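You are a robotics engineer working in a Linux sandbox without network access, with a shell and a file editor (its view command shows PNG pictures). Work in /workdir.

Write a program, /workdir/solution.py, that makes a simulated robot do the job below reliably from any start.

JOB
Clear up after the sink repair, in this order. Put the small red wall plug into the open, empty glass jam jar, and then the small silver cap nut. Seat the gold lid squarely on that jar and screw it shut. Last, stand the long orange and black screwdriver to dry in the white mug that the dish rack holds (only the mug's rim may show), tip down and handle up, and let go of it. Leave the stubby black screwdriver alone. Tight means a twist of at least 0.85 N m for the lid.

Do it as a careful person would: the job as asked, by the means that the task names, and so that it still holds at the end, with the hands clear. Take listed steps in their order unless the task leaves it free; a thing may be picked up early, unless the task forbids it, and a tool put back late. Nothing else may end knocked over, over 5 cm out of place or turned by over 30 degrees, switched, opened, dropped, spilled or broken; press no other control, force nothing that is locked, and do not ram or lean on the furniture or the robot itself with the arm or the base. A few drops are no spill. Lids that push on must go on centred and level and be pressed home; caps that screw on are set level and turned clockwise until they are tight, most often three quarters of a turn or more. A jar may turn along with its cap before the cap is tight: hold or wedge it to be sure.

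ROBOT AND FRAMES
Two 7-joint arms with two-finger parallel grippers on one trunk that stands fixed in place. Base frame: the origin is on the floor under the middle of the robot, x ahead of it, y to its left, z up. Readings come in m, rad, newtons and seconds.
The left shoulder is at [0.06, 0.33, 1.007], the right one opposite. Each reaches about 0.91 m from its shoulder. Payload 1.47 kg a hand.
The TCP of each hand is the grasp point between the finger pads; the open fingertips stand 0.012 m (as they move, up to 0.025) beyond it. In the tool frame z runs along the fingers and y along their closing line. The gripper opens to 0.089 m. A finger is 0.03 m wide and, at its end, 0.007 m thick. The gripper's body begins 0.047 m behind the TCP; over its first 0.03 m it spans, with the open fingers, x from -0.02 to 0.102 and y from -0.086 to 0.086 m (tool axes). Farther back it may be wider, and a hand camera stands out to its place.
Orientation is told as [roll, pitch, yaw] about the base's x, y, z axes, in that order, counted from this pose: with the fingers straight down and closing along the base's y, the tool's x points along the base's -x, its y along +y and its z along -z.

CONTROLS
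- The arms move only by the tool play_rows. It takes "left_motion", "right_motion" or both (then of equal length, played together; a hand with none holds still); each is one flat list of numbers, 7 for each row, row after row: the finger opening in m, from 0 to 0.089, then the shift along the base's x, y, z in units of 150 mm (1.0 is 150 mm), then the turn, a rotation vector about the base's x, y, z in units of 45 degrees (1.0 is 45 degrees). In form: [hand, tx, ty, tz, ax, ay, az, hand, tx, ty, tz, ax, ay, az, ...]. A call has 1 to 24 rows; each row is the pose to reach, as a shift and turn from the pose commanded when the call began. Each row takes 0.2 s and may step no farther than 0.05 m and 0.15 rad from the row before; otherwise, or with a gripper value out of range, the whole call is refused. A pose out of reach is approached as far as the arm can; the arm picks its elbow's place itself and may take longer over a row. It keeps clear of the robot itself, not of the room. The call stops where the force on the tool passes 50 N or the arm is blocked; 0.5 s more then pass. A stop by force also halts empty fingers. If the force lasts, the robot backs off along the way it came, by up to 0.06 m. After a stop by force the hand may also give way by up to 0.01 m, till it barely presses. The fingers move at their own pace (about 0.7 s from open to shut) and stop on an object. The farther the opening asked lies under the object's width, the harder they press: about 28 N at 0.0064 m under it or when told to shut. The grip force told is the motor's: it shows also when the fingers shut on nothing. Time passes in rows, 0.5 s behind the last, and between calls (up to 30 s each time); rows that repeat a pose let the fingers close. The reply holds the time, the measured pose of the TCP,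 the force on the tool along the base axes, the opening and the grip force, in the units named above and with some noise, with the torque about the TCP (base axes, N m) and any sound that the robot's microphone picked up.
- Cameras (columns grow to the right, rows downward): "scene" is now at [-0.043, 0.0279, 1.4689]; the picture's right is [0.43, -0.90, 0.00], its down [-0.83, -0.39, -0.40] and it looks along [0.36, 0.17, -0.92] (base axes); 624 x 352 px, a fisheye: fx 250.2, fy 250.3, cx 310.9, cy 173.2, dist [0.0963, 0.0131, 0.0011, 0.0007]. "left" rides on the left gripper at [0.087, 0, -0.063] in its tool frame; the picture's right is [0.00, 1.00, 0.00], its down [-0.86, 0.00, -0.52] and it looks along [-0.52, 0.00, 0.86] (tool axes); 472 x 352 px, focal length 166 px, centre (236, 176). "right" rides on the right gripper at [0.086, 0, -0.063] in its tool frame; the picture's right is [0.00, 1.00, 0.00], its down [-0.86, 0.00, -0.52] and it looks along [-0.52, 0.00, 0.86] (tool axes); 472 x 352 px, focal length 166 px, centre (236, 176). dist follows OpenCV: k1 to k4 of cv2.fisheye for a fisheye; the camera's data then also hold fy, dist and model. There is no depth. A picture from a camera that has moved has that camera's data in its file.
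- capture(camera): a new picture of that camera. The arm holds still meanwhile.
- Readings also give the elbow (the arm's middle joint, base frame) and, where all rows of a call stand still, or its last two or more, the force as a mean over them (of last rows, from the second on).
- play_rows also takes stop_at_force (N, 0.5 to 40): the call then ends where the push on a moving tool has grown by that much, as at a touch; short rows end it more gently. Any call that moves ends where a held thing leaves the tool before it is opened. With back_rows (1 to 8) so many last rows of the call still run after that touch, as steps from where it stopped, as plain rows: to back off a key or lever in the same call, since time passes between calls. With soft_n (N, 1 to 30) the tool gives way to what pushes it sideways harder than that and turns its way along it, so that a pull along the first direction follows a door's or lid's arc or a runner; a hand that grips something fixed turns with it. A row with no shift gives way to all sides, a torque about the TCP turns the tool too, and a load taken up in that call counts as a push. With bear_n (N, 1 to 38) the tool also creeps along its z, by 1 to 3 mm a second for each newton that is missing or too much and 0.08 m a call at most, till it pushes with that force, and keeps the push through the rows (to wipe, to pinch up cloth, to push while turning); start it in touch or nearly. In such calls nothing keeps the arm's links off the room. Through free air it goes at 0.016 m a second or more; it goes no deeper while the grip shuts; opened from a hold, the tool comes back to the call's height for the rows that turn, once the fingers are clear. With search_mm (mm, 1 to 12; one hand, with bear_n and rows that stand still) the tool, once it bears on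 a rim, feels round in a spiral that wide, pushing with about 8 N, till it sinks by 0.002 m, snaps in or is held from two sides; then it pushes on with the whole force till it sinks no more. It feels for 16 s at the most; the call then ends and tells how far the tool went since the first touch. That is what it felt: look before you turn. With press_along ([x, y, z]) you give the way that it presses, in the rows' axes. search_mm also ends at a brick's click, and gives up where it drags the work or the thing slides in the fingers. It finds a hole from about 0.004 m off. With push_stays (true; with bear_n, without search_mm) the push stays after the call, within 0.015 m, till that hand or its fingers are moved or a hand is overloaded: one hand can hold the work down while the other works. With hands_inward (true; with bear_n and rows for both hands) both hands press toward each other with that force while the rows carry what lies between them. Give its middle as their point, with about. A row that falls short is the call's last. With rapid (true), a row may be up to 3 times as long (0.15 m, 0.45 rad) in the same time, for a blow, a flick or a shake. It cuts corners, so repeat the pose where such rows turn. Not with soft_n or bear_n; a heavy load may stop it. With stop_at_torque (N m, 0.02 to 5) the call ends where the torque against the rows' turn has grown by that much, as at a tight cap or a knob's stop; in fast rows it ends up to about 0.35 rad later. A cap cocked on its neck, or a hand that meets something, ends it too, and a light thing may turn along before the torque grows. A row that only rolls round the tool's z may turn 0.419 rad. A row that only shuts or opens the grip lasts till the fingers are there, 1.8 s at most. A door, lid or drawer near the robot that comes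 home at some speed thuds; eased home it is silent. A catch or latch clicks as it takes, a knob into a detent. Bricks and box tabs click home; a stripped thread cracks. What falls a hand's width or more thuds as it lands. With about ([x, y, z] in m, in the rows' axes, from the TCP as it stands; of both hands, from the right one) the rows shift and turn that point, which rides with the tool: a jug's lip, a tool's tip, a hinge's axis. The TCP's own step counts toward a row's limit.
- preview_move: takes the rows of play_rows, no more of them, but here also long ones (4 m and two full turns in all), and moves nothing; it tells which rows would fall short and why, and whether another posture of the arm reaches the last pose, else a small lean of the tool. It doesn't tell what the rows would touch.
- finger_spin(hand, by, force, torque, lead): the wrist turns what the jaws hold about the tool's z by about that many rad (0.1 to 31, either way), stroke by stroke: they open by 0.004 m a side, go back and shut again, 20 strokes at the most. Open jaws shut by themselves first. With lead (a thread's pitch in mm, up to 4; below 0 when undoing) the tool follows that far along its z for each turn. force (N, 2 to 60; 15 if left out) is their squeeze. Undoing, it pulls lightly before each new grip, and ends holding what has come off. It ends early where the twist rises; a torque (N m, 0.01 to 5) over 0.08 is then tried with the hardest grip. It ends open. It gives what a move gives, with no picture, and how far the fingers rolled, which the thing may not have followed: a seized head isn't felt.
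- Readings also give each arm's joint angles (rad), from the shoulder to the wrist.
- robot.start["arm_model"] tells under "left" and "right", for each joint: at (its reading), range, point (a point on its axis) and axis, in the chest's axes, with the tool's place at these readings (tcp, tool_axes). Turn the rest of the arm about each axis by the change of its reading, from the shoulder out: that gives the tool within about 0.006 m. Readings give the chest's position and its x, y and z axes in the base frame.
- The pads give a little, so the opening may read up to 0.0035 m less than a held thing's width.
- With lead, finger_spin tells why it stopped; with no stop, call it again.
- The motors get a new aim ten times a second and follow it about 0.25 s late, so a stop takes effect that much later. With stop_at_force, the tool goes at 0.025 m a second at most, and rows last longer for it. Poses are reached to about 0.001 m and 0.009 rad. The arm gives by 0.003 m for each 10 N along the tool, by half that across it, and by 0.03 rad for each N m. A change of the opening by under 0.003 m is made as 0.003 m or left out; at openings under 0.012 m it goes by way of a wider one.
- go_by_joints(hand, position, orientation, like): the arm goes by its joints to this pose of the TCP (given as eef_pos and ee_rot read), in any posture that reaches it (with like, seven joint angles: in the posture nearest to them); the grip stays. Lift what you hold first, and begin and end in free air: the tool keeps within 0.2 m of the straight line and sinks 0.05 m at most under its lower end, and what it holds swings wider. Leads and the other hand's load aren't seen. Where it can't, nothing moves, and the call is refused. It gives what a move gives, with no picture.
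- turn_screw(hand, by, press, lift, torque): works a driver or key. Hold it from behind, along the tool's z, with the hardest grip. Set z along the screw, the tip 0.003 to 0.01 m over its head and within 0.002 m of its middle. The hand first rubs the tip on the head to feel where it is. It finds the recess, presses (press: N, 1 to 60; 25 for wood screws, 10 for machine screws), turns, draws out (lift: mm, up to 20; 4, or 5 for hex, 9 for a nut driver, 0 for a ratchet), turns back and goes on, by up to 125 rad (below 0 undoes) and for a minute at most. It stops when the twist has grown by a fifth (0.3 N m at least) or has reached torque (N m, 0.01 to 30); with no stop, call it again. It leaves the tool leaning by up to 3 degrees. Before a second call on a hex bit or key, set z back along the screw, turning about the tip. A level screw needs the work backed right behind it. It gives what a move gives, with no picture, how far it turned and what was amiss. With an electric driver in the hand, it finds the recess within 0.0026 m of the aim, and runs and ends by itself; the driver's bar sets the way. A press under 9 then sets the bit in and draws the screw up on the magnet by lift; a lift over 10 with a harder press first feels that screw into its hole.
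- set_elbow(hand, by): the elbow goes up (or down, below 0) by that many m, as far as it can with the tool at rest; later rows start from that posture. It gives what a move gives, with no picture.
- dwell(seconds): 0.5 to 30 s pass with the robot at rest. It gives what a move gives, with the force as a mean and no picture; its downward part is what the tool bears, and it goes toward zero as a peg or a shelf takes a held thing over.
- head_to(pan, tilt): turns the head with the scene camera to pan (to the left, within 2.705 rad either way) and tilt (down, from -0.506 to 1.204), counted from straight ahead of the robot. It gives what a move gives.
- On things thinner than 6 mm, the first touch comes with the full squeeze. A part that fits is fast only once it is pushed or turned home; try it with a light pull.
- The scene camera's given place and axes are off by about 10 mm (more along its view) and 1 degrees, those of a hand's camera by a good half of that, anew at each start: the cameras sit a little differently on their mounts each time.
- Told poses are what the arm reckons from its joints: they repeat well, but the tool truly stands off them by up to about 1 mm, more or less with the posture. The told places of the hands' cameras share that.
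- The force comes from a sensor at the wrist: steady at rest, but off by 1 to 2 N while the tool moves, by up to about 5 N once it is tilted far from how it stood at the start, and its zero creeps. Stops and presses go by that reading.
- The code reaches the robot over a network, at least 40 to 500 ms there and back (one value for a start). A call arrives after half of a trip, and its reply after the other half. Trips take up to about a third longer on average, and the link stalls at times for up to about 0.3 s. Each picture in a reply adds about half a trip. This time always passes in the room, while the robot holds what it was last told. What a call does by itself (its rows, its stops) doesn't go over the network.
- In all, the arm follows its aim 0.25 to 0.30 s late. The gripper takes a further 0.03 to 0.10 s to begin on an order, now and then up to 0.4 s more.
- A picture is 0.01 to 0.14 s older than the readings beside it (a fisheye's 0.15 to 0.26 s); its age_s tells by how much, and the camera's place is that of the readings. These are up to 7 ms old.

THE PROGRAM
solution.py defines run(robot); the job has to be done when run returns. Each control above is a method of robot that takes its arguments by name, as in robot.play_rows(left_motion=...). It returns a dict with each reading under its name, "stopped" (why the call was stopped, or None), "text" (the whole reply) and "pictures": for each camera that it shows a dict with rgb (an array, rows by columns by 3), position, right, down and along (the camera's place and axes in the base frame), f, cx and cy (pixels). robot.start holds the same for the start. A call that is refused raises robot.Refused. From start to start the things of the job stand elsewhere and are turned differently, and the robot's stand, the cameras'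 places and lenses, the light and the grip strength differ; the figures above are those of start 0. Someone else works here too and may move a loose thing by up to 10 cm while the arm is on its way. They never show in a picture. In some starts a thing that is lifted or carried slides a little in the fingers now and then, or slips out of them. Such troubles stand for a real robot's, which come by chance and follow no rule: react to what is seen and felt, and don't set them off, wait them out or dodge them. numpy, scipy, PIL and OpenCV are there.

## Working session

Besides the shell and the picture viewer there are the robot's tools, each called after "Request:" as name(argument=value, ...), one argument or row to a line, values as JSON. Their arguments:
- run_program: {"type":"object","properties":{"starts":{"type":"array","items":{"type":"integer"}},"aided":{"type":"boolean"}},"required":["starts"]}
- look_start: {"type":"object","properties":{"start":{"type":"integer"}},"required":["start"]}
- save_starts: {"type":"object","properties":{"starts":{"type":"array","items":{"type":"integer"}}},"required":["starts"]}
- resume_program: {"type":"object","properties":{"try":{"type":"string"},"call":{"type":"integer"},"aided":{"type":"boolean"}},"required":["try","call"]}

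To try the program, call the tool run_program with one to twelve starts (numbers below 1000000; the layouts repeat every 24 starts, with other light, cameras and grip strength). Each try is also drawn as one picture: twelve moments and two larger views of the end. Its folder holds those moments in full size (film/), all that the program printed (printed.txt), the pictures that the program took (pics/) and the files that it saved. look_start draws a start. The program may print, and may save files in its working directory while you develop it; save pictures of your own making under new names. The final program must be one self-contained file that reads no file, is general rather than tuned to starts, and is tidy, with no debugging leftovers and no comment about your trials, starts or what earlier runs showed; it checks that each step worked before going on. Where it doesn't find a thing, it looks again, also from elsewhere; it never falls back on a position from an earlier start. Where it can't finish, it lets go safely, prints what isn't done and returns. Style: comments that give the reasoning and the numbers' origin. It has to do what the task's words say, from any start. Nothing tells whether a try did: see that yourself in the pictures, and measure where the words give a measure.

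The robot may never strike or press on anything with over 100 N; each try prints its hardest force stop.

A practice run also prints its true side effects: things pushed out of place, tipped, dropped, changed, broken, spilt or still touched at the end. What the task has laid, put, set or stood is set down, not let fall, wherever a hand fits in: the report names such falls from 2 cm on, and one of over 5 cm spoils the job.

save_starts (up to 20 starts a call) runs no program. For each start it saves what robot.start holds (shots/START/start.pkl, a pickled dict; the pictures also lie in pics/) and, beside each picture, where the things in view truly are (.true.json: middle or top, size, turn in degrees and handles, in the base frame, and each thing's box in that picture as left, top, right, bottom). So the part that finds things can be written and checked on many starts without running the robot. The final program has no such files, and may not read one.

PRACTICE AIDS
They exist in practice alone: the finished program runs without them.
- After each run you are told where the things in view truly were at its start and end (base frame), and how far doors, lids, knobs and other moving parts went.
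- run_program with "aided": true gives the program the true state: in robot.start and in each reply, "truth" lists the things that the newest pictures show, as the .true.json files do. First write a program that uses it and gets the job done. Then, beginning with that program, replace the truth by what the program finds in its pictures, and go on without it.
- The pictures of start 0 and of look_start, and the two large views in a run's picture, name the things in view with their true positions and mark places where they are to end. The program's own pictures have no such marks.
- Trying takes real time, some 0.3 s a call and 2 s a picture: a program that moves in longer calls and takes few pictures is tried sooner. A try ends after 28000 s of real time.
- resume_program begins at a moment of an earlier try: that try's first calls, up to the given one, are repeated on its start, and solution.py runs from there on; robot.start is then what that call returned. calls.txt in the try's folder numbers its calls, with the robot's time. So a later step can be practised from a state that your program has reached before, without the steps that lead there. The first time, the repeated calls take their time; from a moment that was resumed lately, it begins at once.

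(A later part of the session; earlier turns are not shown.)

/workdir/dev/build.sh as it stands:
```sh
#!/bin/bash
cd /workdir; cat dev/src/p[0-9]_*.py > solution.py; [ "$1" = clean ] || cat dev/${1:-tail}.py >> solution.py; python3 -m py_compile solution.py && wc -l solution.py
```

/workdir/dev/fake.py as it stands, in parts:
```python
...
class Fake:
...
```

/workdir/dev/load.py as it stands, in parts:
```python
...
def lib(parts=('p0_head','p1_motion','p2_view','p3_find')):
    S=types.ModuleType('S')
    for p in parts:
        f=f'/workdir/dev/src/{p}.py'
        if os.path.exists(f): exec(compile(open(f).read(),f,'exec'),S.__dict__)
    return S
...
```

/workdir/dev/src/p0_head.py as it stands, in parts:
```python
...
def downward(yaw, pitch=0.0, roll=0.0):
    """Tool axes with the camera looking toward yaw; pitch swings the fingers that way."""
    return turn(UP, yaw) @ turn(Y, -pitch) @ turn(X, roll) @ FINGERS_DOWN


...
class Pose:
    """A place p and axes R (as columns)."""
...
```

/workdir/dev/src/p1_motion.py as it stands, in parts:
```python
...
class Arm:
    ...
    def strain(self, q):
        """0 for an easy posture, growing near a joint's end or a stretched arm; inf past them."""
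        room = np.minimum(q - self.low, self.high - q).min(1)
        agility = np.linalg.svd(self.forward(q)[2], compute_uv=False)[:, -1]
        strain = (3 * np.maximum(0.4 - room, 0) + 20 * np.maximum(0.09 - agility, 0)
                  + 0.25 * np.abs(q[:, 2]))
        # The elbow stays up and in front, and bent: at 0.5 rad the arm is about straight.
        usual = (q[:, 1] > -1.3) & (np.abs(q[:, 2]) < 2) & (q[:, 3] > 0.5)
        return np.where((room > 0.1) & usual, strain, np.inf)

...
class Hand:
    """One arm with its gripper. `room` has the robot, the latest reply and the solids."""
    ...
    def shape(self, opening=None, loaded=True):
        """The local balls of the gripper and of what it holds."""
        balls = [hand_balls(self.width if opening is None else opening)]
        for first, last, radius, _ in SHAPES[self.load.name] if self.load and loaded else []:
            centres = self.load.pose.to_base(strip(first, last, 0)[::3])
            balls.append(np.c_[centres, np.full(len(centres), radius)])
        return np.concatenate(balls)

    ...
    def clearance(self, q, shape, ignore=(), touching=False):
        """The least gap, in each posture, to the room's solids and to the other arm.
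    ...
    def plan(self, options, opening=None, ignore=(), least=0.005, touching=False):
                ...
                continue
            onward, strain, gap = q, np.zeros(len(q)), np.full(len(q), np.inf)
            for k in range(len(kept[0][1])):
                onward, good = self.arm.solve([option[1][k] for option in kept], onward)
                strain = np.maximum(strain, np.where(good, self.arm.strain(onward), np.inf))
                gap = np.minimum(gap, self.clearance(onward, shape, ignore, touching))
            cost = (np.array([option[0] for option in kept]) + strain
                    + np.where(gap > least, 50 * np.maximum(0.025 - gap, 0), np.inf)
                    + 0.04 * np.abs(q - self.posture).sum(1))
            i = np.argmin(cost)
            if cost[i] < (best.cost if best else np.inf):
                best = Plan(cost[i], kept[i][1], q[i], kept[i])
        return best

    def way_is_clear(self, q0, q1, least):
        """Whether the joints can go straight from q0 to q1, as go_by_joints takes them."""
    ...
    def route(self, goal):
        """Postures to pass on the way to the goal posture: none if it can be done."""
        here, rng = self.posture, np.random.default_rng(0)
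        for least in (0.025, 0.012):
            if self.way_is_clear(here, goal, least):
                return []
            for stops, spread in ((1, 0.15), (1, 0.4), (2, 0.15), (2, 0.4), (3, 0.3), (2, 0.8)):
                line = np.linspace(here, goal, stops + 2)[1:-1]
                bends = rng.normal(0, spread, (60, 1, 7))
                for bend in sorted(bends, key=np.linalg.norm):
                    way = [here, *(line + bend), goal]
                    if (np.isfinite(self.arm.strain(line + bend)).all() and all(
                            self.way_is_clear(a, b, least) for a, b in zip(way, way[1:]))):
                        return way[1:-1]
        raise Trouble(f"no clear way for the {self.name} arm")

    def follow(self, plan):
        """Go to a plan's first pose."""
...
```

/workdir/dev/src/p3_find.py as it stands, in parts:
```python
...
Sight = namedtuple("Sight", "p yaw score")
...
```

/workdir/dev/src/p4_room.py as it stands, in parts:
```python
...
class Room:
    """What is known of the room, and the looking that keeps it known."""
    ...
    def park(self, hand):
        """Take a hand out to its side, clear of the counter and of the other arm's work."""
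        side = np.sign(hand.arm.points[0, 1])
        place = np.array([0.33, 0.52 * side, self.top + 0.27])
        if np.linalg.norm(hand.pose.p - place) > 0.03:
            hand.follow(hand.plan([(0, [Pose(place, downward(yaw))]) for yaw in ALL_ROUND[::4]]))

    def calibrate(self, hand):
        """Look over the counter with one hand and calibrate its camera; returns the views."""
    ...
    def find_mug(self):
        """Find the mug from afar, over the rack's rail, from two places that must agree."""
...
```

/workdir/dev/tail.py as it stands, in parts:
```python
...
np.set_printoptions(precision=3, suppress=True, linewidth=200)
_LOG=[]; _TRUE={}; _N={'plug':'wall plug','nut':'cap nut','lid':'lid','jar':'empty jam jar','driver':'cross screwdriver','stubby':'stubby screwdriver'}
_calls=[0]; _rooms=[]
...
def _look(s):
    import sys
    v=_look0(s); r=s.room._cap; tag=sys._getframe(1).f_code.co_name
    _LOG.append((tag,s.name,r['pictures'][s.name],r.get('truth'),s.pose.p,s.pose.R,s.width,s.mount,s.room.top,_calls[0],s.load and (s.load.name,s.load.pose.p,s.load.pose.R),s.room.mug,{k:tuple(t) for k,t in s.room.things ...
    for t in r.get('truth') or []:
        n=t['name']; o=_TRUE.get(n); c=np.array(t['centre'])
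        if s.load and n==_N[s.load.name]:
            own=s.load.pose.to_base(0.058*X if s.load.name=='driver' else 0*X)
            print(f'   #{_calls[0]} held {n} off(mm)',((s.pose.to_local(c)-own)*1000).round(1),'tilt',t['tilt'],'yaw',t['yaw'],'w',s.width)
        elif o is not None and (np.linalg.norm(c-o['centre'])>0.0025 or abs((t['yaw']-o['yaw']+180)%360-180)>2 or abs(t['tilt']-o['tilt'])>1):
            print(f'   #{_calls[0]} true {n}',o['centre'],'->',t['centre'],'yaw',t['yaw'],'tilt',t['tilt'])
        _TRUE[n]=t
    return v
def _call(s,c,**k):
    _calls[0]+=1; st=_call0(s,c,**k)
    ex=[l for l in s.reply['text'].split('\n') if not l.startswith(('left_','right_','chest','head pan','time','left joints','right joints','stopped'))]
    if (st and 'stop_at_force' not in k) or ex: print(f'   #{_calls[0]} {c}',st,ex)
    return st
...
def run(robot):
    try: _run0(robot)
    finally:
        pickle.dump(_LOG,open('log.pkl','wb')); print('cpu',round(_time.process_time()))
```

```bash
cd /workdir; cat dev/src/p4_room.py dev/src/p5_job.py
```

```text
# ---------------------------------------------------------------- the room

CAMERA = np.array([0.087, 0.0, -0.063])     # in the tool frame

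# The furniture as boxes (x0, x1, y0, y1, bottom, top), measured from the middle of the
# mug and from the counter, and rounded outward.
FURNITURE = [
    (-0.108, -0.05, -0.215, 0.02, 0, 0.156),    # the caddy on the rack's front
    (-0.112, 0.3, -0.285, 0.14, 0, 0.025),      # the rack's tray
    (-0.06, 0.3, -0.285, 0.14, 0, 0.158),       # its basket, up to the rail
    (-0.03, 0.3, -0.29, -0.245, 0, 0.195),      # its two handles
    (-0.03, 0.3, 0.10, 0.145, 0, 0.195),
    (0.04, 0.3, -0.02, 0.10, 0, 0.222),         # the green beaker
    (0.15, 1, -2, 2, 0, 1),                     # the board and the wall
    (0.04, 0.3, -1.0, -0.285, 0, 0.36),         # the utensils and the jars beside them
    (-0.08, 0.3, 0.25, 0.5, 0, 0.34),           # the tap
    (-0.14, 1, -2, 2, 0.49, 2),                 # the wall cupboard with its handles
]
BOWLS = [(-0.08, -0.455, 0.058, 0.072), (-0.05, -0.653, 0.07, 0.085)]   # x, y, top, radius
FRONT_EDGE, SINK_EDGE = -0.40, 0.13     # x of the counter's edge and y of the sink's, likewise

# Poses (TCP, yaw, pitch, roll) over the counter's front strip for the left hand, mirrored
# for the right. Turning about all three axes is what shows a camera's mounting error.
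SURVEY = [((0.50, 0.15, 0.24), 0.1, 0, 0), ((0.47, 0.12, 0.19), 0.3, -0.1, -0.4),
          ((0.49, 0.04, 0.21), 1.3, -0.1, 0), ((0.47, 0.04, 0.20), 2.6, -0.2, 0),
          ((0.49, 0.12, 0.23), 3.2, -0.45, 0), ((0.49, 0.08, 0.21), 4.4, -0.1, 0)]


def camera_at(place, axes):
    return Pose(place - axes @ CAMERA, axes)


class Room:
    """What is known of the room, and the looking that keeps it known."""

    def __init__(self, robot):
        self.robot, self.reply = robot, robot.start
        self.top = COUNTER_GUESS
        self.mug = None             # the middle of its rim; the furniture counts from it
        self.things = {}            # the latest sight of each thing on the counter
        self.loose = set(SHAPES)    # what should be standing or lying there
        self.surveyed = False
        self.left, self.right = Hand(self, "left"), Hand(self, "right")
        self.left.other, self.right.other = self.right, self.left

    def call(self, control, **arguments):
        """Run a control; returns why it stopped early, or None."""
        try:
            self.reply = getattr(self.robot, control)(**arguments)
        except self.robot.Refused as refusal:
            raise Trouble(f"{control} was refused: {refusal}") from None
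        return self.reply["stopped"]

    def counter(self):
        # The door under the counter stands ajar, about 6 cm out from the edge.
        edge = 0.25 if self.mug is None else self.mug[0] + FRONT_EDGE - 0.06
        return Solid.box(edge, 2, -2, 2, 0, self.top)

    def furniture(self):
        if self.mug is None:    # until the rack is found, keep to the counter's front strip
            return [Solid.box(0.595, 2, -2, 2, 0, 3)]
        x, y, z = *self.mug[:2], self.top
        return ([Solid.box(*np.add(box, (x, x, y, y, z, z))) for box in FURNITURE]
                + [Solid(x + dx, y + dy, 0, z + top, radius) for dx, dy, top, radius in BOWLS])

    def solids_of(self, name):
        sight = self.things[name]
        return [Solid(*(sight.p + (first + last) / 2 * heading(sight.yaw))[:2], 0,
                      self.top + height, radius, (last - first) / 2, 0, sight.yaw)
                for first, last, radius, height in SHAPES[name]]

    def gaps(self, points, ignore=()):
        """Each point's distance to the nearest solid, apart from the counter."""
        solids = self.furniture() + [Solid.box(-0.2, 0.02, -0.08, 0.08, 0, 1.56),   # the head
                                     Solid.box(-0.1, 0.17, -0.45, 0.45, 0, 0.76)]   # the trunk
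        solids += [s for name in self.things if name not in ignore for s in self.solids_of(name)]
        if not self.surveyed or "jar" not in self.things:
            solids.append(Solid.box(0.3, 2, -0.6, 0.35, 0, self.top + 0.105))
        return np.min([solid.distance(points) for solid in solids], 0)

    def spot(self, name, view):
        """The thing's sight in one picture, if it shows well enough on the open counter."""
        stencil, (x, y, _) = STENCILS[name], self.mug
        cell = 0.004 if name in ("driver", "stubby") else 0.0025
        points = grid(x - 0.48, x + 0.1, y - 0.85, y + 0.32, self.top + stencil.height, cell)
        allowed = (points[..., 0] > x + FRONT_EDGE) & (points[..., 1] < y + SINK_EDGE + 0.03)
        # Farther than 55 degrees from straight down, things smear too much.
        offsets = points - view.pose.p
        allowed &= np.hypot(offsets[..., 0], offsets[..., 1]) < -1.45 * offsets[..., 2]
        # A thing cannot be inside the furniture, or inside something bigger.
        bigger = [other for other in list(SHAPES)[:list(SHAPES).index(name)] if other in self.things]
        low = points * [1, 1, 0] + self.top * UP
        for solid in self.furniture() + [s for other in bigger for s in self.solids_of(other)]:
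            allowed[allowed] &= solid.distance(low[allowed]) > 0.006
        sight = stencil.find(view, points, allowed)
        return sight if sight.score > stencil.least else None

    def notice(self, view):
        """Bring what one picture shows up to date; returns the names of the things in it."""
        seen = set()
        for name in SHAPES:
            sight = name in self.loose and self.spot(name, view)
            if sight:
                self.things[name] = sight
                seen.add(name)
        return seen

    def park(self, hand):
        """Take a hand out to its side, clear of the counter and of the other arm's work."""
        side = np.sign(hand.arm.points[0, 1])
        place = np.array([0.33, 0.52 * side, self.top + 0.27])
        if np.linalg.norm(hand.pose.p - place) > 0.03:
            hand.follow(hand.plan([(0, [Pose(place, downward(yaw))]) for yaw in ALL_ROUND[::4]]))

    def calibrate(self, hand):
        """Look over the counter with one hand and calibrate its camera; returns the views."""
        self.park(hand.other)
        side, views = np.sign(hand.arm.points[0, 1]), []
        # The things lie around the middle and to the right; on the left the sink begins.
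        middle = np.array([0, 0 if side > 0 else -0.08, self.top])
        for shift in (0, -0.05 * Y * side, -0.04 * X):
            for place, yaw, pitch, roll in SURVEY:
                pose = Pose(middle + shift + np.multiply(place, (1, side, 1)),
                            downward(side * yaw, pitch, side * roll))
                plan = hand.plan([(0, [pose])], least=0.012)
                if plan:
                    hand.follow(plan)
                    views.append(hand.look())
            mount, top, agreeing = calibrate(views, self.top)
            if agreeing >= 60:
                hand.mount, self.top = mount, top
                return views
        raise Trouble(f"the {hand.name} camera could not be calibrated on the counter")

    def see_mug(self, view, x0, x1, y0, y1):
        sight = STENCILS["mug"].find(view, grid(x0, x1, y0, y1, self.top + MUG_HEIGHT, 0.002))
        return sight if sight.score > STENCILS["mug"].least else None

    def find_mug(self):
        """Find the mug from afar, over the rack's rail, from two places that must agree."""
        sights = []
        for y, height in ((0.10, 0.42), (0.25, 0.42), (-0.02, 0.45), (0.17, 0.47), (0.33, 0.45)):
            self.left.go(camera_at(np.array([0.52, y, self.top + height]), level(-0.3, 0.6)))
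            sight = self.see_mug(self.left.look(), 0.6, 1.0, -0.25, 0.5)
            if sight and any(apart(sight.p, earlier.p) < 0.012 for earlier in sights):
                self.mug = sight.p
                return
            sights += [sight] if sight else []
        raise Trouble("the mug was not found")

    def survey(self):
        views = self.calibrate(self.left)
        self.find_mug()
        views += self.calibrate(self.right)
        for name in SHAPES:
            # Trust the place that most pictures agree on, and the best picture of it.
            sights = [sight for sight in (self.spot(name, view) for view in views) if sight]
            if sights:
                self.things[name] = max(sights, key=lambda sight: sight.score + sum(
                    other.score for other in sights if apart(other.p, sight.p) < 0.012))
        self.surveyed = True

    def search(self, name, near=None):
        """Look for a thing from above along the counter, nearest to `near` first."""
        x, y, _ = self.mug
        spots = [np.array([x + dx, y + dy, self.top + 0.32])
                 for dx in (-0.21, -0.33) for dy in (0, -0.16, -0.32, -0.48, -0.64)]
        near = (x - 0.25, y - 0.25) if near is None else near
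        for place in sorted(spots, key=lambda place: apart(place, near)):
            hand = self.left if place[1] > -0.02 else self.right
            hand = hand.other if hand.load else hand
            self.park(hand.other)
            # At this pitch the camera looks straight down.
            plan = hand.plan([(0, [camera_at(place, downward(yaw, -0.5))])
                              for yaw in ALL_ROUND[::3]], least=0.015)
            if plan:
                hand.follow(plan)
                if name in self.notice(hand.look()):
                    return self.things[name]
        raise Trouble(f"the {name} was not found")

    def where(self, name):
        return self.things.get(name) or self.search(name)

    def lost(self, name):
        """Forget a place at which the thing no longer shows, and look for it."""
        old = self.things.pop(name, None)
        return self.search(name, old and old.p)


# ---------------------------------------------------------------- taking and laying

Grasp = namedtuple("Grasp", "opening closed narrowest widest gap")
# The opening to come with, the usual width, the widths that show a sound grip (the pads
# give up to 3.5 mm), and how far over the counter the fingertips close.
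GRASPS = {"plug": Grasp(0.030, 0.009, 0.005, 0.012, 0.0012),
          "nut": Grasp(0.040, 0.018, 0.012, 0.022, 0.002),
          "lid": Grasp(0.086, 0.065, 0.061, 0.068, 0.002),
          "driver": Grasp(0.058, 0.034, 0.026, 0.038, 0.003)}
STANDOFF = 0.085


def lowest(axes, opening):
    """How far under the TCP the lowest corner of the fingertips is."""
    half = opening / 2 + 0.007
    return abs(axes[2, 0]) * 0.015 + abs(axes[2, 1]) * half - axes[2, 2] * finger_reach(opening)


def lying(sight):
    return Pose(sight.p, turn(UP, sight.yaw))


def grasp_options(room, name, tilts):
    """Options for the (cost, yaw, pitch, roll) given; yaws count from the thing's own."""
    sight, grasp, options = room.things[name], GRASPS[name], []
    for cost, yaw, pitch, roll in tilts:
        axes = downward(sight.yaw + yaw, pitch, roll)
        z = room.top + grasp.gap + max(lowest(axes, grasp.opening), lowest(axes, grasp.closed))
        # The line of the fingers runs through the thing's middle.
        pose = Pose(sight.p + axes[:, 2] * (z - sight.p[2]) / axes[2, 2], axes)
        options.append((cost, [pose.backed(STANDOFF), pose]))
    return options


def tilts(yaws, pitches, rolls=(0,), best_pitch=0.0):
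    """All mixes, with a cost for leaning; a roll lifts one finger, so it costs more."""
    return [(2 * abs(pitch - best_pitch) + 3 * abs(roll), yaw, pitch, roll)
            for yaw, pitch, roll in itertools.product(yaws, pitches, rolls)]


def take(room, hand, name, leans):
    """Pick a thing off the counter. False if this hand has no way to."""
    grasp, fresh = GRASPS[name], False
    room.where(name)
    room.park(hand.other)
    # It may have been moved, so a grasp is only begun where a new picture bears it out.
    for _ in range(6):
        plan = hand.plan(grasp_options(room, name, leans), grasp.opening, [name], 0.003, True)
        if plan is None:
            return False
        shift, twist = hand.pose.step_to(plan.poses[0])
        if fresh and np.linalg.norm(shift) < 0.015 and np.linalg.norm(twist) < 0.2:
            break
        hand.follow(plan)
        hand.grip(grasp.opening)
        fresh = name in room.notice(hand.look())
        if not fresh:
            room.lost(name)
            room.park(hand.other)
    else:
        raise Trouble(f"the {name} was never where it had been seen")
    above, goal = plan.poses
    hand.move(above)
    # The counter's touch gives the height more finely than the pictures do.
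    slack = goal.p[2] - room.top - lowest(goal.R, grasp.opening)
    late = hand.feel(goal.moved(-slack * UP))
    if late is None or late < -0.0055:
        hand.line(above)
        raise Trouble(f"the fingers did not come down to the counter round the {name}")
    room.top = hand.pose.p[2] - lowest(goal.R, grasp.opening)
    hand.move(Pose([*goal.p[:2], hand.pose.p[2] + slack], goal.R))
    width = hand.grip(0)
    if not grasp.narrowest < width < grasp.widest:
        hand.grip(grasp.opening)
        hand.line(above)
        raise Trouble(f"the fingers closed to {width * 1000:.0f} mm, which is not the {name}")
    thing = lying(room.things.pop(name))
    # The fingers centre it along their closing line.
    middle = hand.pose.to_local([*thing.p[:2], room.top + STENCILS[name].height]) * [1, 0, 1]
    hand.load = Load(name, Pose(middle, hand.pose.R.T @ thing.R), width)
    room.loose.discard(name)
    hand.move(above, step=0.015)
    return True


def let_go(hand, by):
    """Open a little first, so that the thing settles between the fingers."""
    width, hand.load = hand.load.width, None
    hand.grip(width + 0.005)
    if by > 0.005:
        hand.grip(width + by)


def lay_down(room, hand):
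    """Lay the held thing on a free part of the counter that both hands reach well."""
    name, (x, y, _) = hand.load.name, room.mug
    options = []
    for dx, dy, yaw in itertools.product((-0.32, -0.27, -0.22), np.arange(-0.4, 0.07, 0.04),
                                         ALL_ROUND[::3]):
        place = np.array([x + dx, y + dy, room.top + STENCILS[name].height])
        thing = Pose(place, turn(UP, yaw))
        outline = np.concatenate([thing.to_base(strip(a, b, 0)) for a, b, _, _ in SHAPES[name]])
        free = min(room.gaps(outline).min(), outline[:, 0].min() - x - FRONT_EDGE,
                   y + SINK_EDGE - outline[:, 1].max()) - SHAPES[name][0][2]
        # The driver is for the left hand, which takes it best with the tip away.
        cost = (3 * abs(place[1] - 0.1) + 0.5 * (1 - np.cos(yaw)) if name == "driver"
                else 3 * abs(place[1]))
        if free > 0.015:
            pose = hand.carrying(thing)
            options.append((cost + 20 * max(0.06 - free, 0), [pose.moved(0.06 * UP), pose], thing))
    plan = hand.plan(options, GRASPS[name].opening, touching=True)
    hand.follow(plan)
    hand.feel(plan.poses[1])
    let_go(hand, GRASPS[name].opening - GRASPS[name].closed)
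    thing = plan.option[2]
    room.things[name] = Sight(thing.p, bearing(thing.R[:, 0]), 1.0)
    room.loose.add(name)
    hand.move(plan.poses[1].backed(STANDOFF))


def over_jar(room, hand, options):
    """Bring the load over the jar, as a new picture shows it. None if it is out of reach."""
    fresh = False
    room.where("jar")
    for _ in range(6):
        plan = hand.plan(options(room.things["jar"].p), ignore=["jar"], touching=True)
        if plan is None:
            return None
        shift, twist = hand.pose.step_to(plan.poses[0])
        if fresh and np.linalg.norm(shift) < 0.02 and np.linalg.norm(twist) < 0.2:
            return plan
        hand.follow(plan)
        fresh = "jar" in room.notice(hand.look())
        if not fresh:
            room.lost("jar")
            room.park(hand.other)
    raise Trouble("the jar was never where it had been seen")


# ---------------------------------------------------------------- the job's steps

def fetch(room, name, leans, options):
    """Take a thing and bring it over the jar, handing it on by the counter if need be."""
    for hand in (room.right, room.left, room.right):
        if take(room, hand, name, leans):
            plan = over_jar(room, hand, lambda jar, hand=hand: options(hand, jar))
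            if plan:
                return hand, plan
            lay_down(room, hand)
    raise Trouble(f"no hand can bring the {name} to the jar")


def put_in_jar(room, name):
    def options(hand, jar):
        # The fingers thicken toward the hand and jam in the 54 mm mouth with the TCP 75 mm
        # over the counter at an opening of 8 mm, and 83 mm over it at 19 mm. They need
        # 5 mm more to open.
        depth = room.top + 0.0745 + 0.68 * hand.width
        for cost, yaw, pitch, _ in tilts(ALL_ROUND[::3], (0, 0.1, -0.1, 0.2, -0.2)):
            axes = downward(yaw, pitch)
            mouth = Pose([*jar[:2], room.top + JAR_HEIGHT], axes)
            low = mouth.backed(depth - mouth.p[2] + 0.02 * abs(pitch))
            yield cost, [low.backed(0.1), low.backed(0.06), low]

    leans = (tilts((0, np.pi), (0, 0.15, -0.15, 0.3, -0.3), (0, 0.1, -0.1)) if name == "plug"
             else tilts(ALL_ROUND[::3], (0, 0.15, -0.15, 0.3, -0.3)))
    hand, plan = fetch(room, name, leans, options)
    look, above, low = plan.poses
    hand.move(above)
    if hand.line(low, 0.004, stop_at_force=2.5):
        short = np.linalg.norm(hand.pose.p - low.p)
        hand.line(hand.pose.backed(0.004) if short < 0.015 else look)
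        if short >= 0.015:
            raise Trouble(f"the {name} or the fingers met the jar's rim")
    let_go(hand, 0.005)
    hand.move(look, step=0.015)
    hand.look()


def seat_lid(room):
    def options(hand, jar):
        for yaw in ALL_ROUND[::3]:
            middle = [*jar[:2], room.top + LID_SEAT + STENCILS["lid"].height]
            seated = hand.carrying(Pose(middle, turn(UP, yaw)))
            # Standing back from the jar, the camera sees its collar past the lid.
            look = seated.moved(0.07 * UP - 0.045 * heading(bearing(seated.R[:, 0])))
            yield 0, [look, seated.moved(0.025 * UP), seated]

    hand, plan = fetch(room, "lid", tilts(ALL_ROUND[::3], (0, 0.2, -0.2)), options)
    look, above, seated = plan.poses
    hand.move(above)
    hand.move(above)
    late = hand.feel(seated, 0.005)
    print("seat", late)
    if late is None or late < -0.003:
        hand.line(above)
        raise Trouble("the lid did not go down on the jar's neck")
    let_go(hand, 0.02)
    hand.move(look.moved(0.02 * UP))


def see_lid_on_jar(room, hand):
    stencil, (x, y, _) = STENCILS["lid"], room.things["jar"].p
    points = grid(x - 0.16, x + 0.16, y - 0.16, y + 0.16, room.top + LID_SEAT + stencil.height, 0.002)
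    sight = stencil.find(hand.look(), points)
    if sight.score < stencil.least:
        raise Trouble("the lid does not show on the jar")
    room.things["jar"] = sight
    return sight.p


def screw_lid(room):
    turner, holder = room.right, room.left
    room.loose.discard("jar")
    jar = see_lid_on_jar(room, turner)
    room.park(turner)
    options = []
    for yaw, dip in itertools.product(np.arange(-1.7, 0.4, 0.15), (0.03, 0.12)):
        hold = Pose([*jar[:2], room.top + 0.058], level(yaw, dip)).backed(0.005)
        options.append((2 * dip, [hold.backed(0.07).moved(0.06 * UP), hold.backed(0.07), hold], yaw))
    plan = holder.plan(options, WIDE_OPEN, ["jar"])
    holder.grip(WIDE_OPEN)
    holder.follow(plan)
    holder.move(plan.poses[1])
    holder.move(plan.poses[2], step=0.01, stop_at_force=3)
    print("hold", holder.grip(0), holder.reading("finger_force"), plan.option[2], holder.posture)
    turner.grip(0.082)
    z = room.top + LID_SEAT + 0.0015 + finger_reach(0.065)
    strokes = [(1 - half, [Pose([*jar[:2], z + 0.08], downward(yaw + half))]
                + [Pose([*jar[:2], z], downward(yaw + part * half)) for part in (1, 0.5, 0, -0.5, -1)])
               for yaw in plan.option[2] + np.pi + np.array([0, 0.3, -0.3, 0.6, -0.6])
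               for half in (0.75, 0.6, 0.45, 0.3)]
    stroke = turner.plan(strokes, 0.065, ["jar"], 0.004)
    turner.follow(stroke)
    shift = (see_lid_on_jar(room, turner) - jar) * [1, 1, 0]
    first, last = stroke.poses[1].moved(shift), stroke.poses[-1].moved(shift)
    turner.move(first.moved(0.03 * UP))
    total = np.linalg.norm(first.step_to(last)[1])
    print("stroke", total, shift)
    for _ in range(8):
        turner.move(first, step=0.01, swing=0.3)
        turner.move(first)
        zero = turner.reading("moment")[2]
        turner.grip(0)
        done, torque, best = 0, 0, 0
        while done < total - 0.01:
            done = min(total, done + (0.4 if torque < 0.12 else 0.1))
            turner.line(Pose(turner.pose.p, turn(UP, -done) @ first.R), swing=0.08, hold=2, bear_n=6)
            torque = turner.reading("moment")[2] - zero
            print("turn %.2f torque %.2f" % (done, torque), turner.reading("force"), holder.reading("moment")[2], turner.reading("finger_force"), holder.reading("finger_force"), turner.width)
            turner.look()
            if torque > 1.15 or 0.5 < torque < best + 0.02:
                break
            best = torque
        turner.grip(0.082)
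        if done < total - 0.01 or torque > 1:
            break
    turner.move(turner.pose.backed(0.09))
    room.park(turner)
    holder.grip(WIDE_OPEN)
    holder.move(plan.poses[1], step=0.015)
    holder.move(plan.poses[0])


RAIL_X, RAIL_HEIGHT = -0.053, 0.1525


def stand_driver(room):
    hand = room.left
    room.park(room.right)
    for yaw, place in ((-0.5, (-0.03, 0.02, 0.36)), (-0.3, (-0.05, 0.05, 0.37))):
        hand.go(camera_at(room.mug * [1, 1, 0] + place + room.top * UP, level(yaw, 0.5)))
        sight = room.see_mug(hand.look(), *(np.repeat(room.mug[:2], 2) + [-0.1, 0.1, -0.1, 0.1]))
        if sight:
            room.mug = sight.p
            break
    rolls = (0, 0.2, -0.2, 0.4, -0.4)
    good = tilts([0], (0.17, 0.05, 0.3), rolls, 0.17)
    if not take(room, hand, "driver", good):
        for helper in (room.left, room.right):
            if take(room, helper, "driver", tilts((0, np.pi), (0, 0.2, -0.2, 0.4, -0.4), rolls)):
                lay_down(room, helper)
                break
        if not take(room, hand, "driver", good):
            raise Trouble("the driver cannot be taken")
    floor = np.array([*room.mug[:2], room.top + MUG_FLOOR]) + [-0.009, -0.010, 0]
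    down = np.array([0.21, 0.10, -1.0]) / np.linalg.norm([0.21, 0.10, 1])

    def upright(tip, way, yaw):
        side = np.cross(way, heading(yaw))
        side /= np.linalg.norm(side)
        own = hand.load.pose.R[:, 0]
        own_side = np.cross(own, UP)
        own_side /= np.linalg.norm(own_side)
        R = np.c_[way, side, np.cross(way, side)] @ np.c_[own, own_side, np.cross(own, own_side)].T
        return Pose(tip - R @ hand.load.pose.to_base(DRIVER_TIP * X), R)

    options = []
    for yaw in np.arange(-1.1, 0.3, 0.1):
        over = np.array([*room.mug[:2], room.top + 0.19])
        final = upright(floor + 0.008 * UP + 0.005 * X, down, yaw)
        options.append((0, [upright(over - 0.16 * X, -UP, yaw), upright(over, -UP, yaw),
                            upright(over - 0.10 * UP, (down - UP) / np.linalg.norm(down - UP), yaw),
                            final, final.backed(0.08).moved(0.01 * UP)], yaw))
    plan = hand.plan(options, 0.055, touching=True)
    hand.follow(plan)
    print("azimuth", plan.option[2], hand.posture)
    hand.look()
    hand.move(plan.poses[1], step=0.02)
    hand.look()
    hand.move(plan.poses[2], step=0.01, stop_at_force=3)
    hand.move(plan.poses[3], step=0.005, stop_at_force=3)
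    print("rail", hand.feel(hand.pose.moved(-0.005 * X), 0.01, 2))
    hand.move(hand.pose.moved(0.001 * X))
    print("floor", hand.feel(hand.pose.moved(-0.008 * UP), 0.012))
    hand.look()
    let_go(hand, 0.02)
    hand.move(hand.pose.backed(0.08).moved(0.01 * UP), step=0.015)
    hand.look()
    room.call("dwell", seconds=10)
    hand.look()
    room.park(hand)


def run(robot):
    room = Room(robot)
    room.survey()
    steps = [("plug", lambda: put_in_jar(room, "plug")), ("nut", lambda: put_in_jar(room, "nut")),
             ("seat", lambda: seat_lid(room)), ("screw", lambda: screw_lid(room)),
             ("driver", lambda: stand_driver(room))]
    for what, step in steps:
        for _ in range(1 if what == "screw" else 4):
            try:
                step()
                break
            except Trouble as trouble:
                print(f"{what}: {trouble}")
                for hand in (room.left, room.right):
                    if hand.load:
                        lay_down(room, hand)
```

View /workdir/runs/012_start13/film.png

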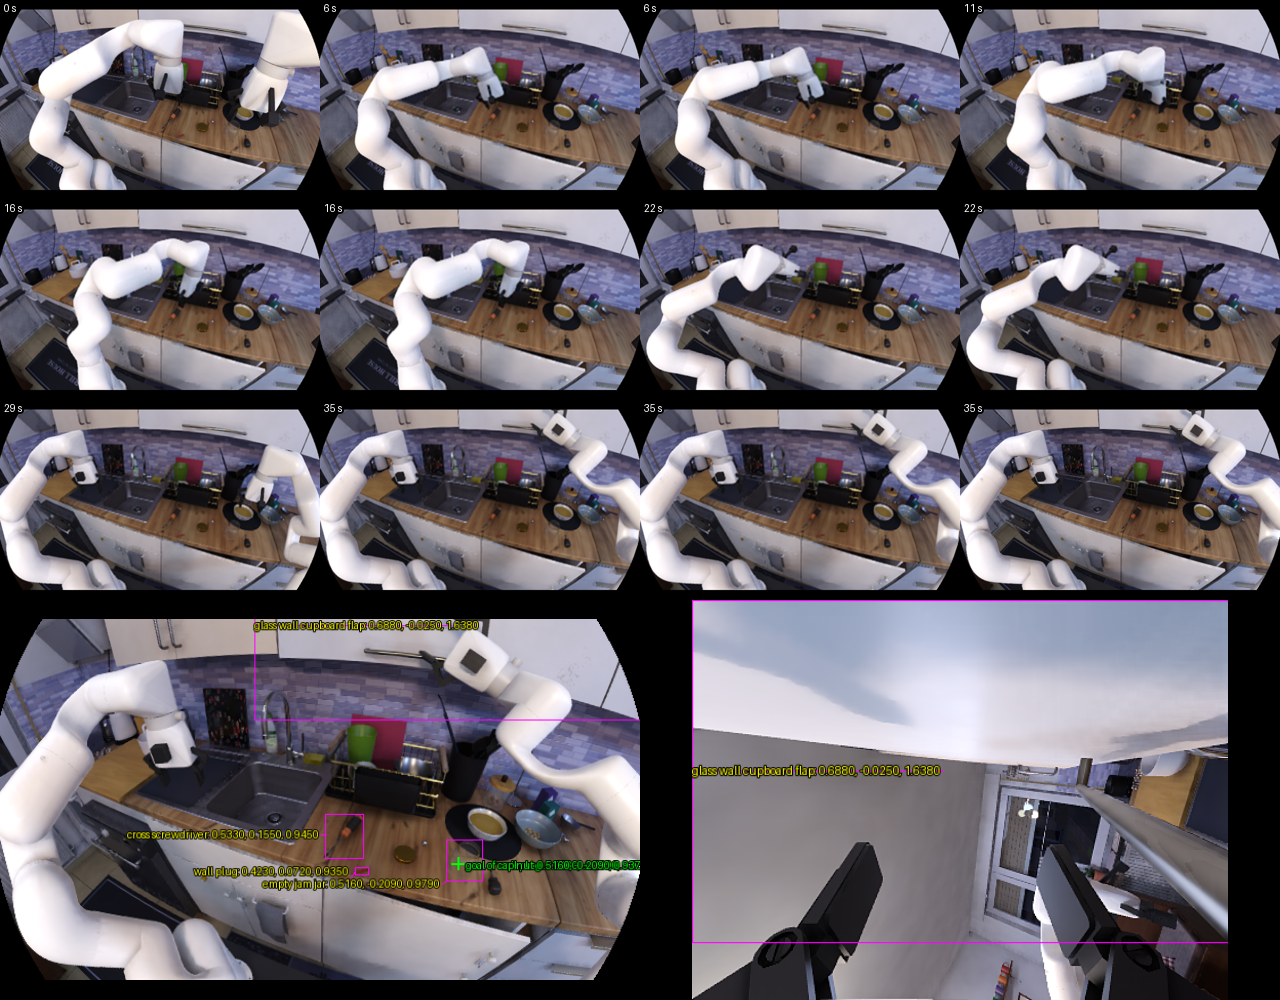

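```bash
cd /workdir; cat dev/load.py; cat dev/fake.py; python3 - <<'E'
import pickle,numpy as np
np.set_printoptions(precision=3,suppress=True,linewidth=200)
L=pickle.load(open('runs/012_start13/log.pkl','rb'))
for l in L: print(l[0],l[1],l[4],l[9],l[11],l[8])
for t in L[-1][3]: print(t['name'],t['centre'],t.get('size'))
E
ls runs/012_start13/pics runs/012_start13/film
```

```text
import sys,pickle,glob,numpy as np,cv2,types,os
sys.path.insert(0,'/workdir/dev'); from mont import mont
np.set_printoptions(precision=3,suppress=True,linewidth=200)
def lib(parts=('p0_head','p1_motion','p2_view','p3_find')):
    S=types.ModuleType('S')
    for p in parts:
        f=f'/workdir/dev/src/{p}.py'
        if os.path.exists(f): exec(compile(open(f).read(),f,'exec'),S.__dict__)
    return S
S=lib()
def view(l,mount=np.zeros(6),top=0.93):
    b=S.hand_balls(l[6]); P=S.Pose(l[4],l[5])
    v=S.View(l[2],mount,top,(P.to_base(b[:,:3]),b[:,3])); v.rgb=l[2]['rgb']; v.tag=l[0]; v.hand=l[1]; v.truth={t['name']:t for t in (l[3] or [])}
    return v
def survey(d):
    L=pickle.load(open(d+'/log.pkl','rb')); C=pickle.load(open(d+'/cal.pkl','rb'))
    V=[view(l,C[l[1]][0]) for l in L]; T={}
    for v in V: T.update(v.truth)
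    return V,T
SUR=sorted(d[:-8] for d in glob.glob('/workdir/runs/01[01]_start*/log.pkl'))
"""kinematic stand-in for the robot, to check planning offline"""
import pickle,sys,numpy as np,copy,json,glob
from scipy.spatial.transform import Rotation as Rot
class Fake:
    class Refused(Exception): pass
    def __init__(s,S,n,verbose=True):
        s.S=S; s.start=pickle.load(open(f'/workdir/shots/{n}/start.pkl','rb')); s.cur=dict(s.start); s.v=verbose; s.n=0
        chest=S.Pose(s.start['chest position'],np.transpose(s.start['chest axes']))
        s.arm={h:S.Arm(s.start['arm_model'][h],chest) for h in('left','right')}
    def set(s,h,q):
        P=s.arm[h].pose_at(np.array(q)); s.cur=dict(s.cur); s.cur[h+'_joint angles']=list(q); s.cur[h+'_eef_pos']=list(P.p)
        s.cur[h+'_ee_rot']=list(Rot.from_matrix(P.R@s.S.FINGERS_DOWN).as_euler('xyz')); s.cur['stopped']=None; s.cur['text']=''; s.n+=1
    def go_by_joints(s,hand,position,orientation,like):
        s.set(hand,like)
        if s.v: print('go',hand,np.round(position,3),np.round(like,2))
        return s.cur
    def play_rows(s,**kw):
        for h in('left','right'):
            if h+'_motion' in kw:
                rows=np.reshape(kw[h+'_motion'],(-1,7)); q=np.array(s.cur[h+'_joint angles']); P=s.arm[h].pose_at(q)
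                for r in rows:
                    G=s.S.Pose(P.p+r[1:4]*0.15,Rot.from_rotvec(r[4:]*np.pi/4).as_matrix()@P.R)
                    q=s.arm[h].solve([G],[q],8)[0][0]
                s.set(h,q); s.cur[h+'_grip_width']=rows[-1,0]
        return s.cur
    def capture(s,camera): return {'pictures':{camera:None},'truth':[{'name':'mug','centre':[0.737,0.214,1.0]}]}
if __name__=='__main__':
    sys.path.insert(0,'/workdir'); import solution as S,os
    os.chdir('/tmp'); S.run(Fake(S,int(sys.argv[1])))
calibrate left [0.501 0.151 1.17 ] 3 None 0.93
calibrate left [0.47 0.12 1.12] 5 None 0.93
calibrate left [0.49 0.04 1.14] 7 None 0.93
calibrate left [0.47  0.04  1.131] 9 None 0.93
calibrate left [0.489 0.12  1.16 ] 11 None 0.93
calibrate left [0.49 0.08 1.14] 14 None 0.93
find_mug left [0.523 0.099 1.244] 17 None 0.9306945717862665
find_mug left [0.523 0.248 1.243] 19 None 0.9306945717862665
calibrate right [ 0.5   -0.229  1.17 ] 22 [0.785 0.151 1.052] 0.9306945717862665
wall plug [0.423, 0.072, 0.935] [0.009, 0.04, 0.01]
empty jam jar [0.516, -0.209, 0.979] [0.076, 0.076, 0.098]
cap nut [0.588, -0.099, 0.938] [0.017, 0.02, 0.016]
cross screwdriver [0.533, 0.155, 0.945] [0.204, 0.034, 0.031]
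stubby screwdriver [0.49, -0.31, 0.946] [0.095, 0.036, 0.033]
lid [0.52, -0.04, 0.937] [0.065, 0.064, 0.015]
dip bowl [0.705, -0.305, 0.96] [0.14, 0.136, 0.053]
round table mat [0.725, -0.315, 0.931] [0.29, 0.29, 0.003]
nylon ladle [0.887, -0.265, 1.114] [0.076, 0.02, 0.41]
nylon skimmer [0.885, -0.216, 1.091] [0.064, 0.016, 0.355]
nylon spoon [0.899, -0.271, 1.072] [0.052, 0.016, 0.28]
grey bowl [0.735, -0.503, 0.962] [0.176, 0.172, 0.063]
nylon spatula [0.924, -0.28, 1.084] [0.052, 0.016, 0.3]
nylon spatula [0.928, -0.169, 1.124] [0.052, 0.016, 0.43]
steel bowl [0.84, -0.02, 1.008] [0.14, 0.136, 0.1]
nylon spoon [0.93, -0.262, 1.087] [0.052, 0.016, 0.34]
runs/012_start13/film:
00_0s.png
01_6s.png
02_6s.png
03_11s.png
04_16s.png
05_16s.png
06_22s.png
07_22s.png
08_29s.png
09_35s.png
10_35s.png
11_35s.png

runs/012_start13/pics:
000_left.json
000_left.png
000_right.json
000_right.png
000_scene.json
000_scene.png
003_left.json
003_left.png
006_left.json
006_left.png
008_left.json
008_left.png
011_left.json
011_left.png
013_left.json
013_left.png
016_left.json
016_left.png
020_left.json
020_left.png
023_left.json
023_left.png
027_right.json
027_right.png
```

```bash
cd /workdir; cat > dev/t_route.py <<'E'
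import sys,os; sys.path.insert(0,'/workdir/dev')
from load import *
from fake import Fake
S=lib(('p0_head','p1_motion','p2_view','p3_find','p4_room','p5_job'))
R=Fake(S,13); room=S.Room(R); room.top=0.9307
room.park(room.right)
room.mug=np.array([0.785,0.151,1.052])
room.park(room.left)
h=room.right; side=-1; middle=np.array([0,-0.08,room.top])
for place,yaw,pitch,roll in S.SURVEY:
    pose=S.Pose(middle+np.multiply(place,(1,side,1)),S.downward(side*yaw,pitch,side*roll))
    plan=h.plan([(0,[pose])],least=0.012)
    print('plan',plan and (plan.cost,plan.posture), 'from',h.posture)
    if plan: h.follow(plan)
print(h.arm.low,h.arm.high)
E
python3 dev/t_route.py; cat runs/012_start13/pics/027_right.json
```

```text
go right [ 0.33  -0.52   1.201] [-0.01 -0.44 -0.4   1.74 -0.17  1.81 -0.77]
go left [0.33  0.52  1.201] [ 1.67 -1.28 -0.48  1.58 -0.99  2.58 -2.53]
plan (np.float64(0.4724416082647386), array([ 2.509, -1.173, -0.794,  1.364, -1.212,  2.363, -1.994])) from [-0.013 -0.442 -0.398  1.741 -0.172  1.809 -0.767]
go right [ 0.5   -0.23   1.171] [ 2.51 -1.17 -0.79  1.36 -1.21  2.36 -1.99]
plan (np.float64(2.0752926025542857), array([ 2.444, -0.756, -1.488,  1.266,  2.638, -1.548,  1.076])) from [ 2.509 -1.173 -0.794  1.364 -1.212  2.363 -1.994]
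go right [ 0.472 -0.034  1.404] [ 2.35 -0.96 -1.04  1.34 -0.06  1.18 -0.87]
go right [ 0.727 -0.186  1.442] [ 2.33 -0.82 -1.27  1.3   1.22 -0.12  0.16]
go right [ 0.47  -0.2    1.121] [ 2.44 -0.76 -1.49  1.27  2.64 -1.55  1.08]
plan None from [ 2.444 -0.756 -1.488  1.266  2.638 -1.548  1.076]
plan None from [ 2.444 -0.756 -1.488  1.266  2.638 -1.548  1.076]
plan None from [ 2.444 -0.756 -1.488  1.266  2.638 -1.548  1.076]
plan (np.float64(0.644713548308961), array([ 2.515, -1.009, -1.031,  1.458, -1.067,  2.158,  2.365])) from [ 2.444 -0.756 -1.488  1.266  2.638 -1.548  1.076]
go right [ 0.618 -0.038  1.456] [ 2.45 -0.68 -1.14  1.4   1.31 -0.4   1.41]
go right [0.34  0.101 1.464] [ 2.48 -0.76 -0.99  1.46  0.08  0.84  1.84]
go right [ 0.49  -0.16   1.141] [ 2.51 -1.01 -1.03  1.46 -1.07  2.16  2.36]
[-3.054 -2.025 -3.054 -0.052 -3.054 -1.658 -3.054] [3.054 2.059 3.054 3.159 3.054 3.107 3.054]
{"position": [0.414, -0.2206, 1.2327], "right": [0.1021, 0.9948, -0.0001], "down": [0.8505, -0.0873, 0.5187], "along": [0.516, -0.0531, -0.855], "f": 166.4, "cx": 236.0, "cy": 176.0, "age_s": 0.028}
```

```bash
cd /workdir; python3 - <<'E'
import re
p='dev/src/p1_motion.py'; s=open(p).read()
s=s.replace('''                    if (np.isfinite(self.arm.strain(line + bend)).all() and all(
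                            self.way_is_clear(a, b, least) for a, b in zip(way, way[1:]))):
''','''                    if (np.isfinite(self.arm.strain(line + bend)).all()
                            and self.clearance(line + bend, self.shape()).min() > least + 0.02
                            and all(self.way_is_clear(a, b, least) for a, b in zip(way, way[1:]))):
''')
s=s.replace('''                  + 0.25 * np.abs(q[:, 2]))''','''                  + 0.25 * np.abs(q[:, 2]) + 0.15 * np.abs(q[:, 4]))''')
s=s.replace('''                    + 0.04 * np.abs(q - self.posture).sum(1))''','''                    + np.abs(q - self.posture) @ ([0.06] * 6 + [0.03]))''')
open(p,'w').write(s)
p='dev/src/p4_room.py'; s=open(p).read()
s=s.replace('''                pose = Pose(middle + shift + np.multiply(place, (1, side, 1)),
                            downward(side * yaw, pitch, side * roll))
                plan = hand.plan([(0, [pose])], least=0.012)
                if plan:
''','''                place = middle + shift + np.multiply(place, (1, side, 1))
                plan = hand.plan([(abs(off), [Pose(place, downward(side * yaw + off, pitch, side * roll))])
                                  for off in (0, 0.25, -0.25, 0.5, -0.5)], least=0.012)
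                if plan and plan.cost < 1.5:
''')
open(p,'w').write(s)
E
cat > dev/t_route.py <<'E'
import sys,os; sys.path.insert(0,'/workdir/dev')
from load import *
from fake import Fake
S=lib(('p0_head','p1_motion','p2_view','p3_find','p4_room','p5_job'))
R=Fake(S,int(sys.argv[1])); room=S.Room(R); room.top=0.9307
S.calibrate=lambda v,t:(np.zeros(6),t,100)
S.Hand.look=lambda s:print('  look')
S.Room.see_mug=lambda *a:S.Sight(np.array([0.785,0.151,1.052]),0,1)
room.calibrate(room.left); room.find_mug(); room.calibrate(room.right)
E
python3 dev/t_route.py 13; cat dev/x_survey.py | head -60
```

```text
go right [ 0.33  -0.52   1.201] [-0.01 -0.44 -0.4   1.74 -0.17  1.81 -0.77]
go left [0.5   0.15  1.171] [ 0.85  0.07 -0.49  1.38  0.03  1.7  -2.68]
  look
go left [0.47  0.12  1.121] [ 0.88 -0.24 -0.52  1.9   0.27  1.27 -2.51]
  look
go left [0.49  0.04  1.141] [ 0.85  0.17 -0.35  1.36  0.15  1.6  -1.33]
  look
go left [0.47  0.04  1.131] [ 0.96 -0.07 -0.32  1.71 -0.04  1.31  0.1 ]
  look
go left [0.49  0.12  1.161] [ 0.87 -0.29 -0.25  1.91 -0.38  1.17  0.76]
  look
go left [0.474 0.113 1.261] [ 0.85 -0.2  -0.28  1.51 -0.12  1.46  1.2 ]
go left [0.49  0.08  1.141] [ 0.77  0.13 -0.22  1.38 -0.07  1.65  1.81]
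  look
go left [0.491 0.042 1.306] [ 0.84 -0.29 -0.13  1.71 -0.36  1.    1.15]
go left [0.523 0.099 1.243] [ 0.95 -0.47 -0.36  2.12 -0.68  0.59  0.65]
  look
go left [0.523 0.249 1.243] [ 0.93 -0.76 -0.57  2.24 -0.65  0.63  0.33]
  look
go left [0.33  0.52  1.201] [-0.1  -0.43 -0.35  1.74 -0.15  1.8   1.99]
go right [ 0.5   -0.23   1.171] [ 0.63 -0.03 -0.4   1.49 -0.01  1.69 -2.56]
  look
go right [ 0.47  -0.2    1.121] [ 1.11 -0.41 -0.82  1.94  0.09  1.33 -2.52]
  look
go right [ 0.49  -0.12   1.141] [ 1.    0.02 -0.61  1.53  0.11  1.58 -1.45]
  look
go right [ 0.47  -0.12   1.131] [ 0.98 -0.24 -0.44  1.85 -0.1   1.31  0.02]
  look
go right [ 0.49  -0.2    1.161] [ 0.8  -0.43 -0.32  2.02 -0.39  1.15  0.63]
  look
go right [ 0.49  -0.16   1.141] [ 0.67 -0.02 -0.23  1.56 -0.1   1.61  1.69]
  look
import pickle,time
class Room:
    def __init__(s,robot):
        s.robot=robot; s.reply=robot.start; s.top=0.93; s.solids={'unseen':Solid.box(0.59,2,-2,2,0,3),'things':Solid.box(0.33,0.6,-0.5,0.3,0,1.03),'mast':Solid.box(-0.2,0.02,-0.08,0.08,0,1.55)}
        s.left,s.right=Hand(s,'left'),Hand(s,'right'); s.left.other,s.right.other=s.right,s.left; s.log=[]
    def call(s,name,**kw):
        s.reply=getattr(s.robot,name)(**kw); return s.reply['stopped']
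    def counter(s): return Solid.box(0.3,2,-2,2,0,s.top)
    def gaps(s,P,ignore=()): return np.min([v.distance(P) for k,v in s.solids.items() if k not in ignore],0)
    def cap(s,h,tag):
        r=s.robot.capture(camera=h.name); s.log.append((tag,h.name,r['pictures'][h.name],r.get('truth'),h.pose.p,h.pose.R,h.width)); return r
CAM=np.array([0.087,0,-0.063])
def at(cam,R): return Pose(np.array(cam)-R@CAM,R)
SURVEY=[((0.50,0.15,1.17),0.1,0,0),((0.45,0.12,1.12),0.3,-0.1,-0.4),((0.47,0.04,1.13),1.3,-0.1,0),((0.45,0.04,1.13),2.6,-0.2,0),((0.49,0.12,1.16),3.2,-0.45,0),((0.47,0.08,1.13),4.4,-0.1,0)]
def run(robot):
    r=Room(robot); t=time.process_time()
    park={h:[(0,[Pose([0.33,0.52*s,1.2],downward(y))]) for y in np.arange(0,6.2,0.8)] for h,s in((r.left,1),(r.right,-1))}
    r.right.follow(r.right.plan(park[r.right]))
    for h,s,dy in((r.left,1,0),(r.right,-1,-0.08)):
        for (x,y,z),yaw,pitch,roll in SURVEY:
            h.go(Pose((x,y*s+dy,z),downward(yaw*s,pitch,roll*s))); r.cap(h,'cal')
        if h is r.left:
            for y in (0.1,0.25):
                h.go(at((0.52,y,1.35),level(-0.3,0.6))); r.cap(h,'far')
            m=[t for l in r.log for t in l[3] if t['name']=='mug']
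            if m:
                m=np.array(m[-1]['centre'])+[-0.002,-0.014,0]
                r.solids['tap']=Solid.box(m[0]-0.08,2,m[1]+0.25,2,0,1.26); r.solids['unseen']=Solid.box(m[0]-0.11,2,-2,2,0,1.125); r.solids['cup']=Solid.box(m[0]-0.14,2,-2,2,1.42,3); r.solids['beaker']=Solid.box(m[0]+0.04,2,-2,2,0,1.15)
                for d in((-0.04,0.0,1.3),(-0.02,0.05,1.27)):
                    try:
                        h.go(at((m[0]+d[0],m[1]+d[1],d[2]),level(-0.5,0.5))); r.cap(h,'near')
                    except Trouble as e: print(e)
        h.follow(h.plan(park[h]))
    r.left.grip(0); r.right.grip(0)
    print('grip',r.reply['left_finger_force'],r.reply['right_finger_force'],'t',r.reply['time'],'cpu',round(time.process_time()-t,1))
    pickle.dump(r.log,open('log.pkl','wb'))
```

```bash
cd /workdir; python3 - <<'E'
p='dev/tail.py'; s=open(p).read()
s=s.replace("""        n=t['name']; o=_TRUE.get(n); c=np.array(t['centre'])
""","""        n=t['name']; o=_TRUE.get(n); c=np.array(t['centre'])
        if n.startswith('nylon'): continue
""")
s=s.replace("""    ex=[l for""","""    _CALLS.append((_calls[0],c,k,{a:b for a,b in s.reply.items() if a not in('pictures','truth')}))
    if c=='go_by_joints':
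        d=np.abs(np.array(s.reply[k['hand']+'_joint angles'])-k['like']).max()
        if d>0.15: print(f'   #{_calls[0]} posture off {d:.2f}',np.array(k['like']))
    ex=[l for""")
s=s.replace("_LOG=[];","_LOG=[]; _CALLS=[];")
s=s.replace("pickle.dump(_LOG,open('log.pkl','wb'));","pickle.dump(_LOG,open('log.pkl','wb')); pickle.dump(_CALLS,open('calls.pkl','wb'));")
open(p,'w').write(s)
E
dev/build.sh
```

```text
1292 solution.py
```

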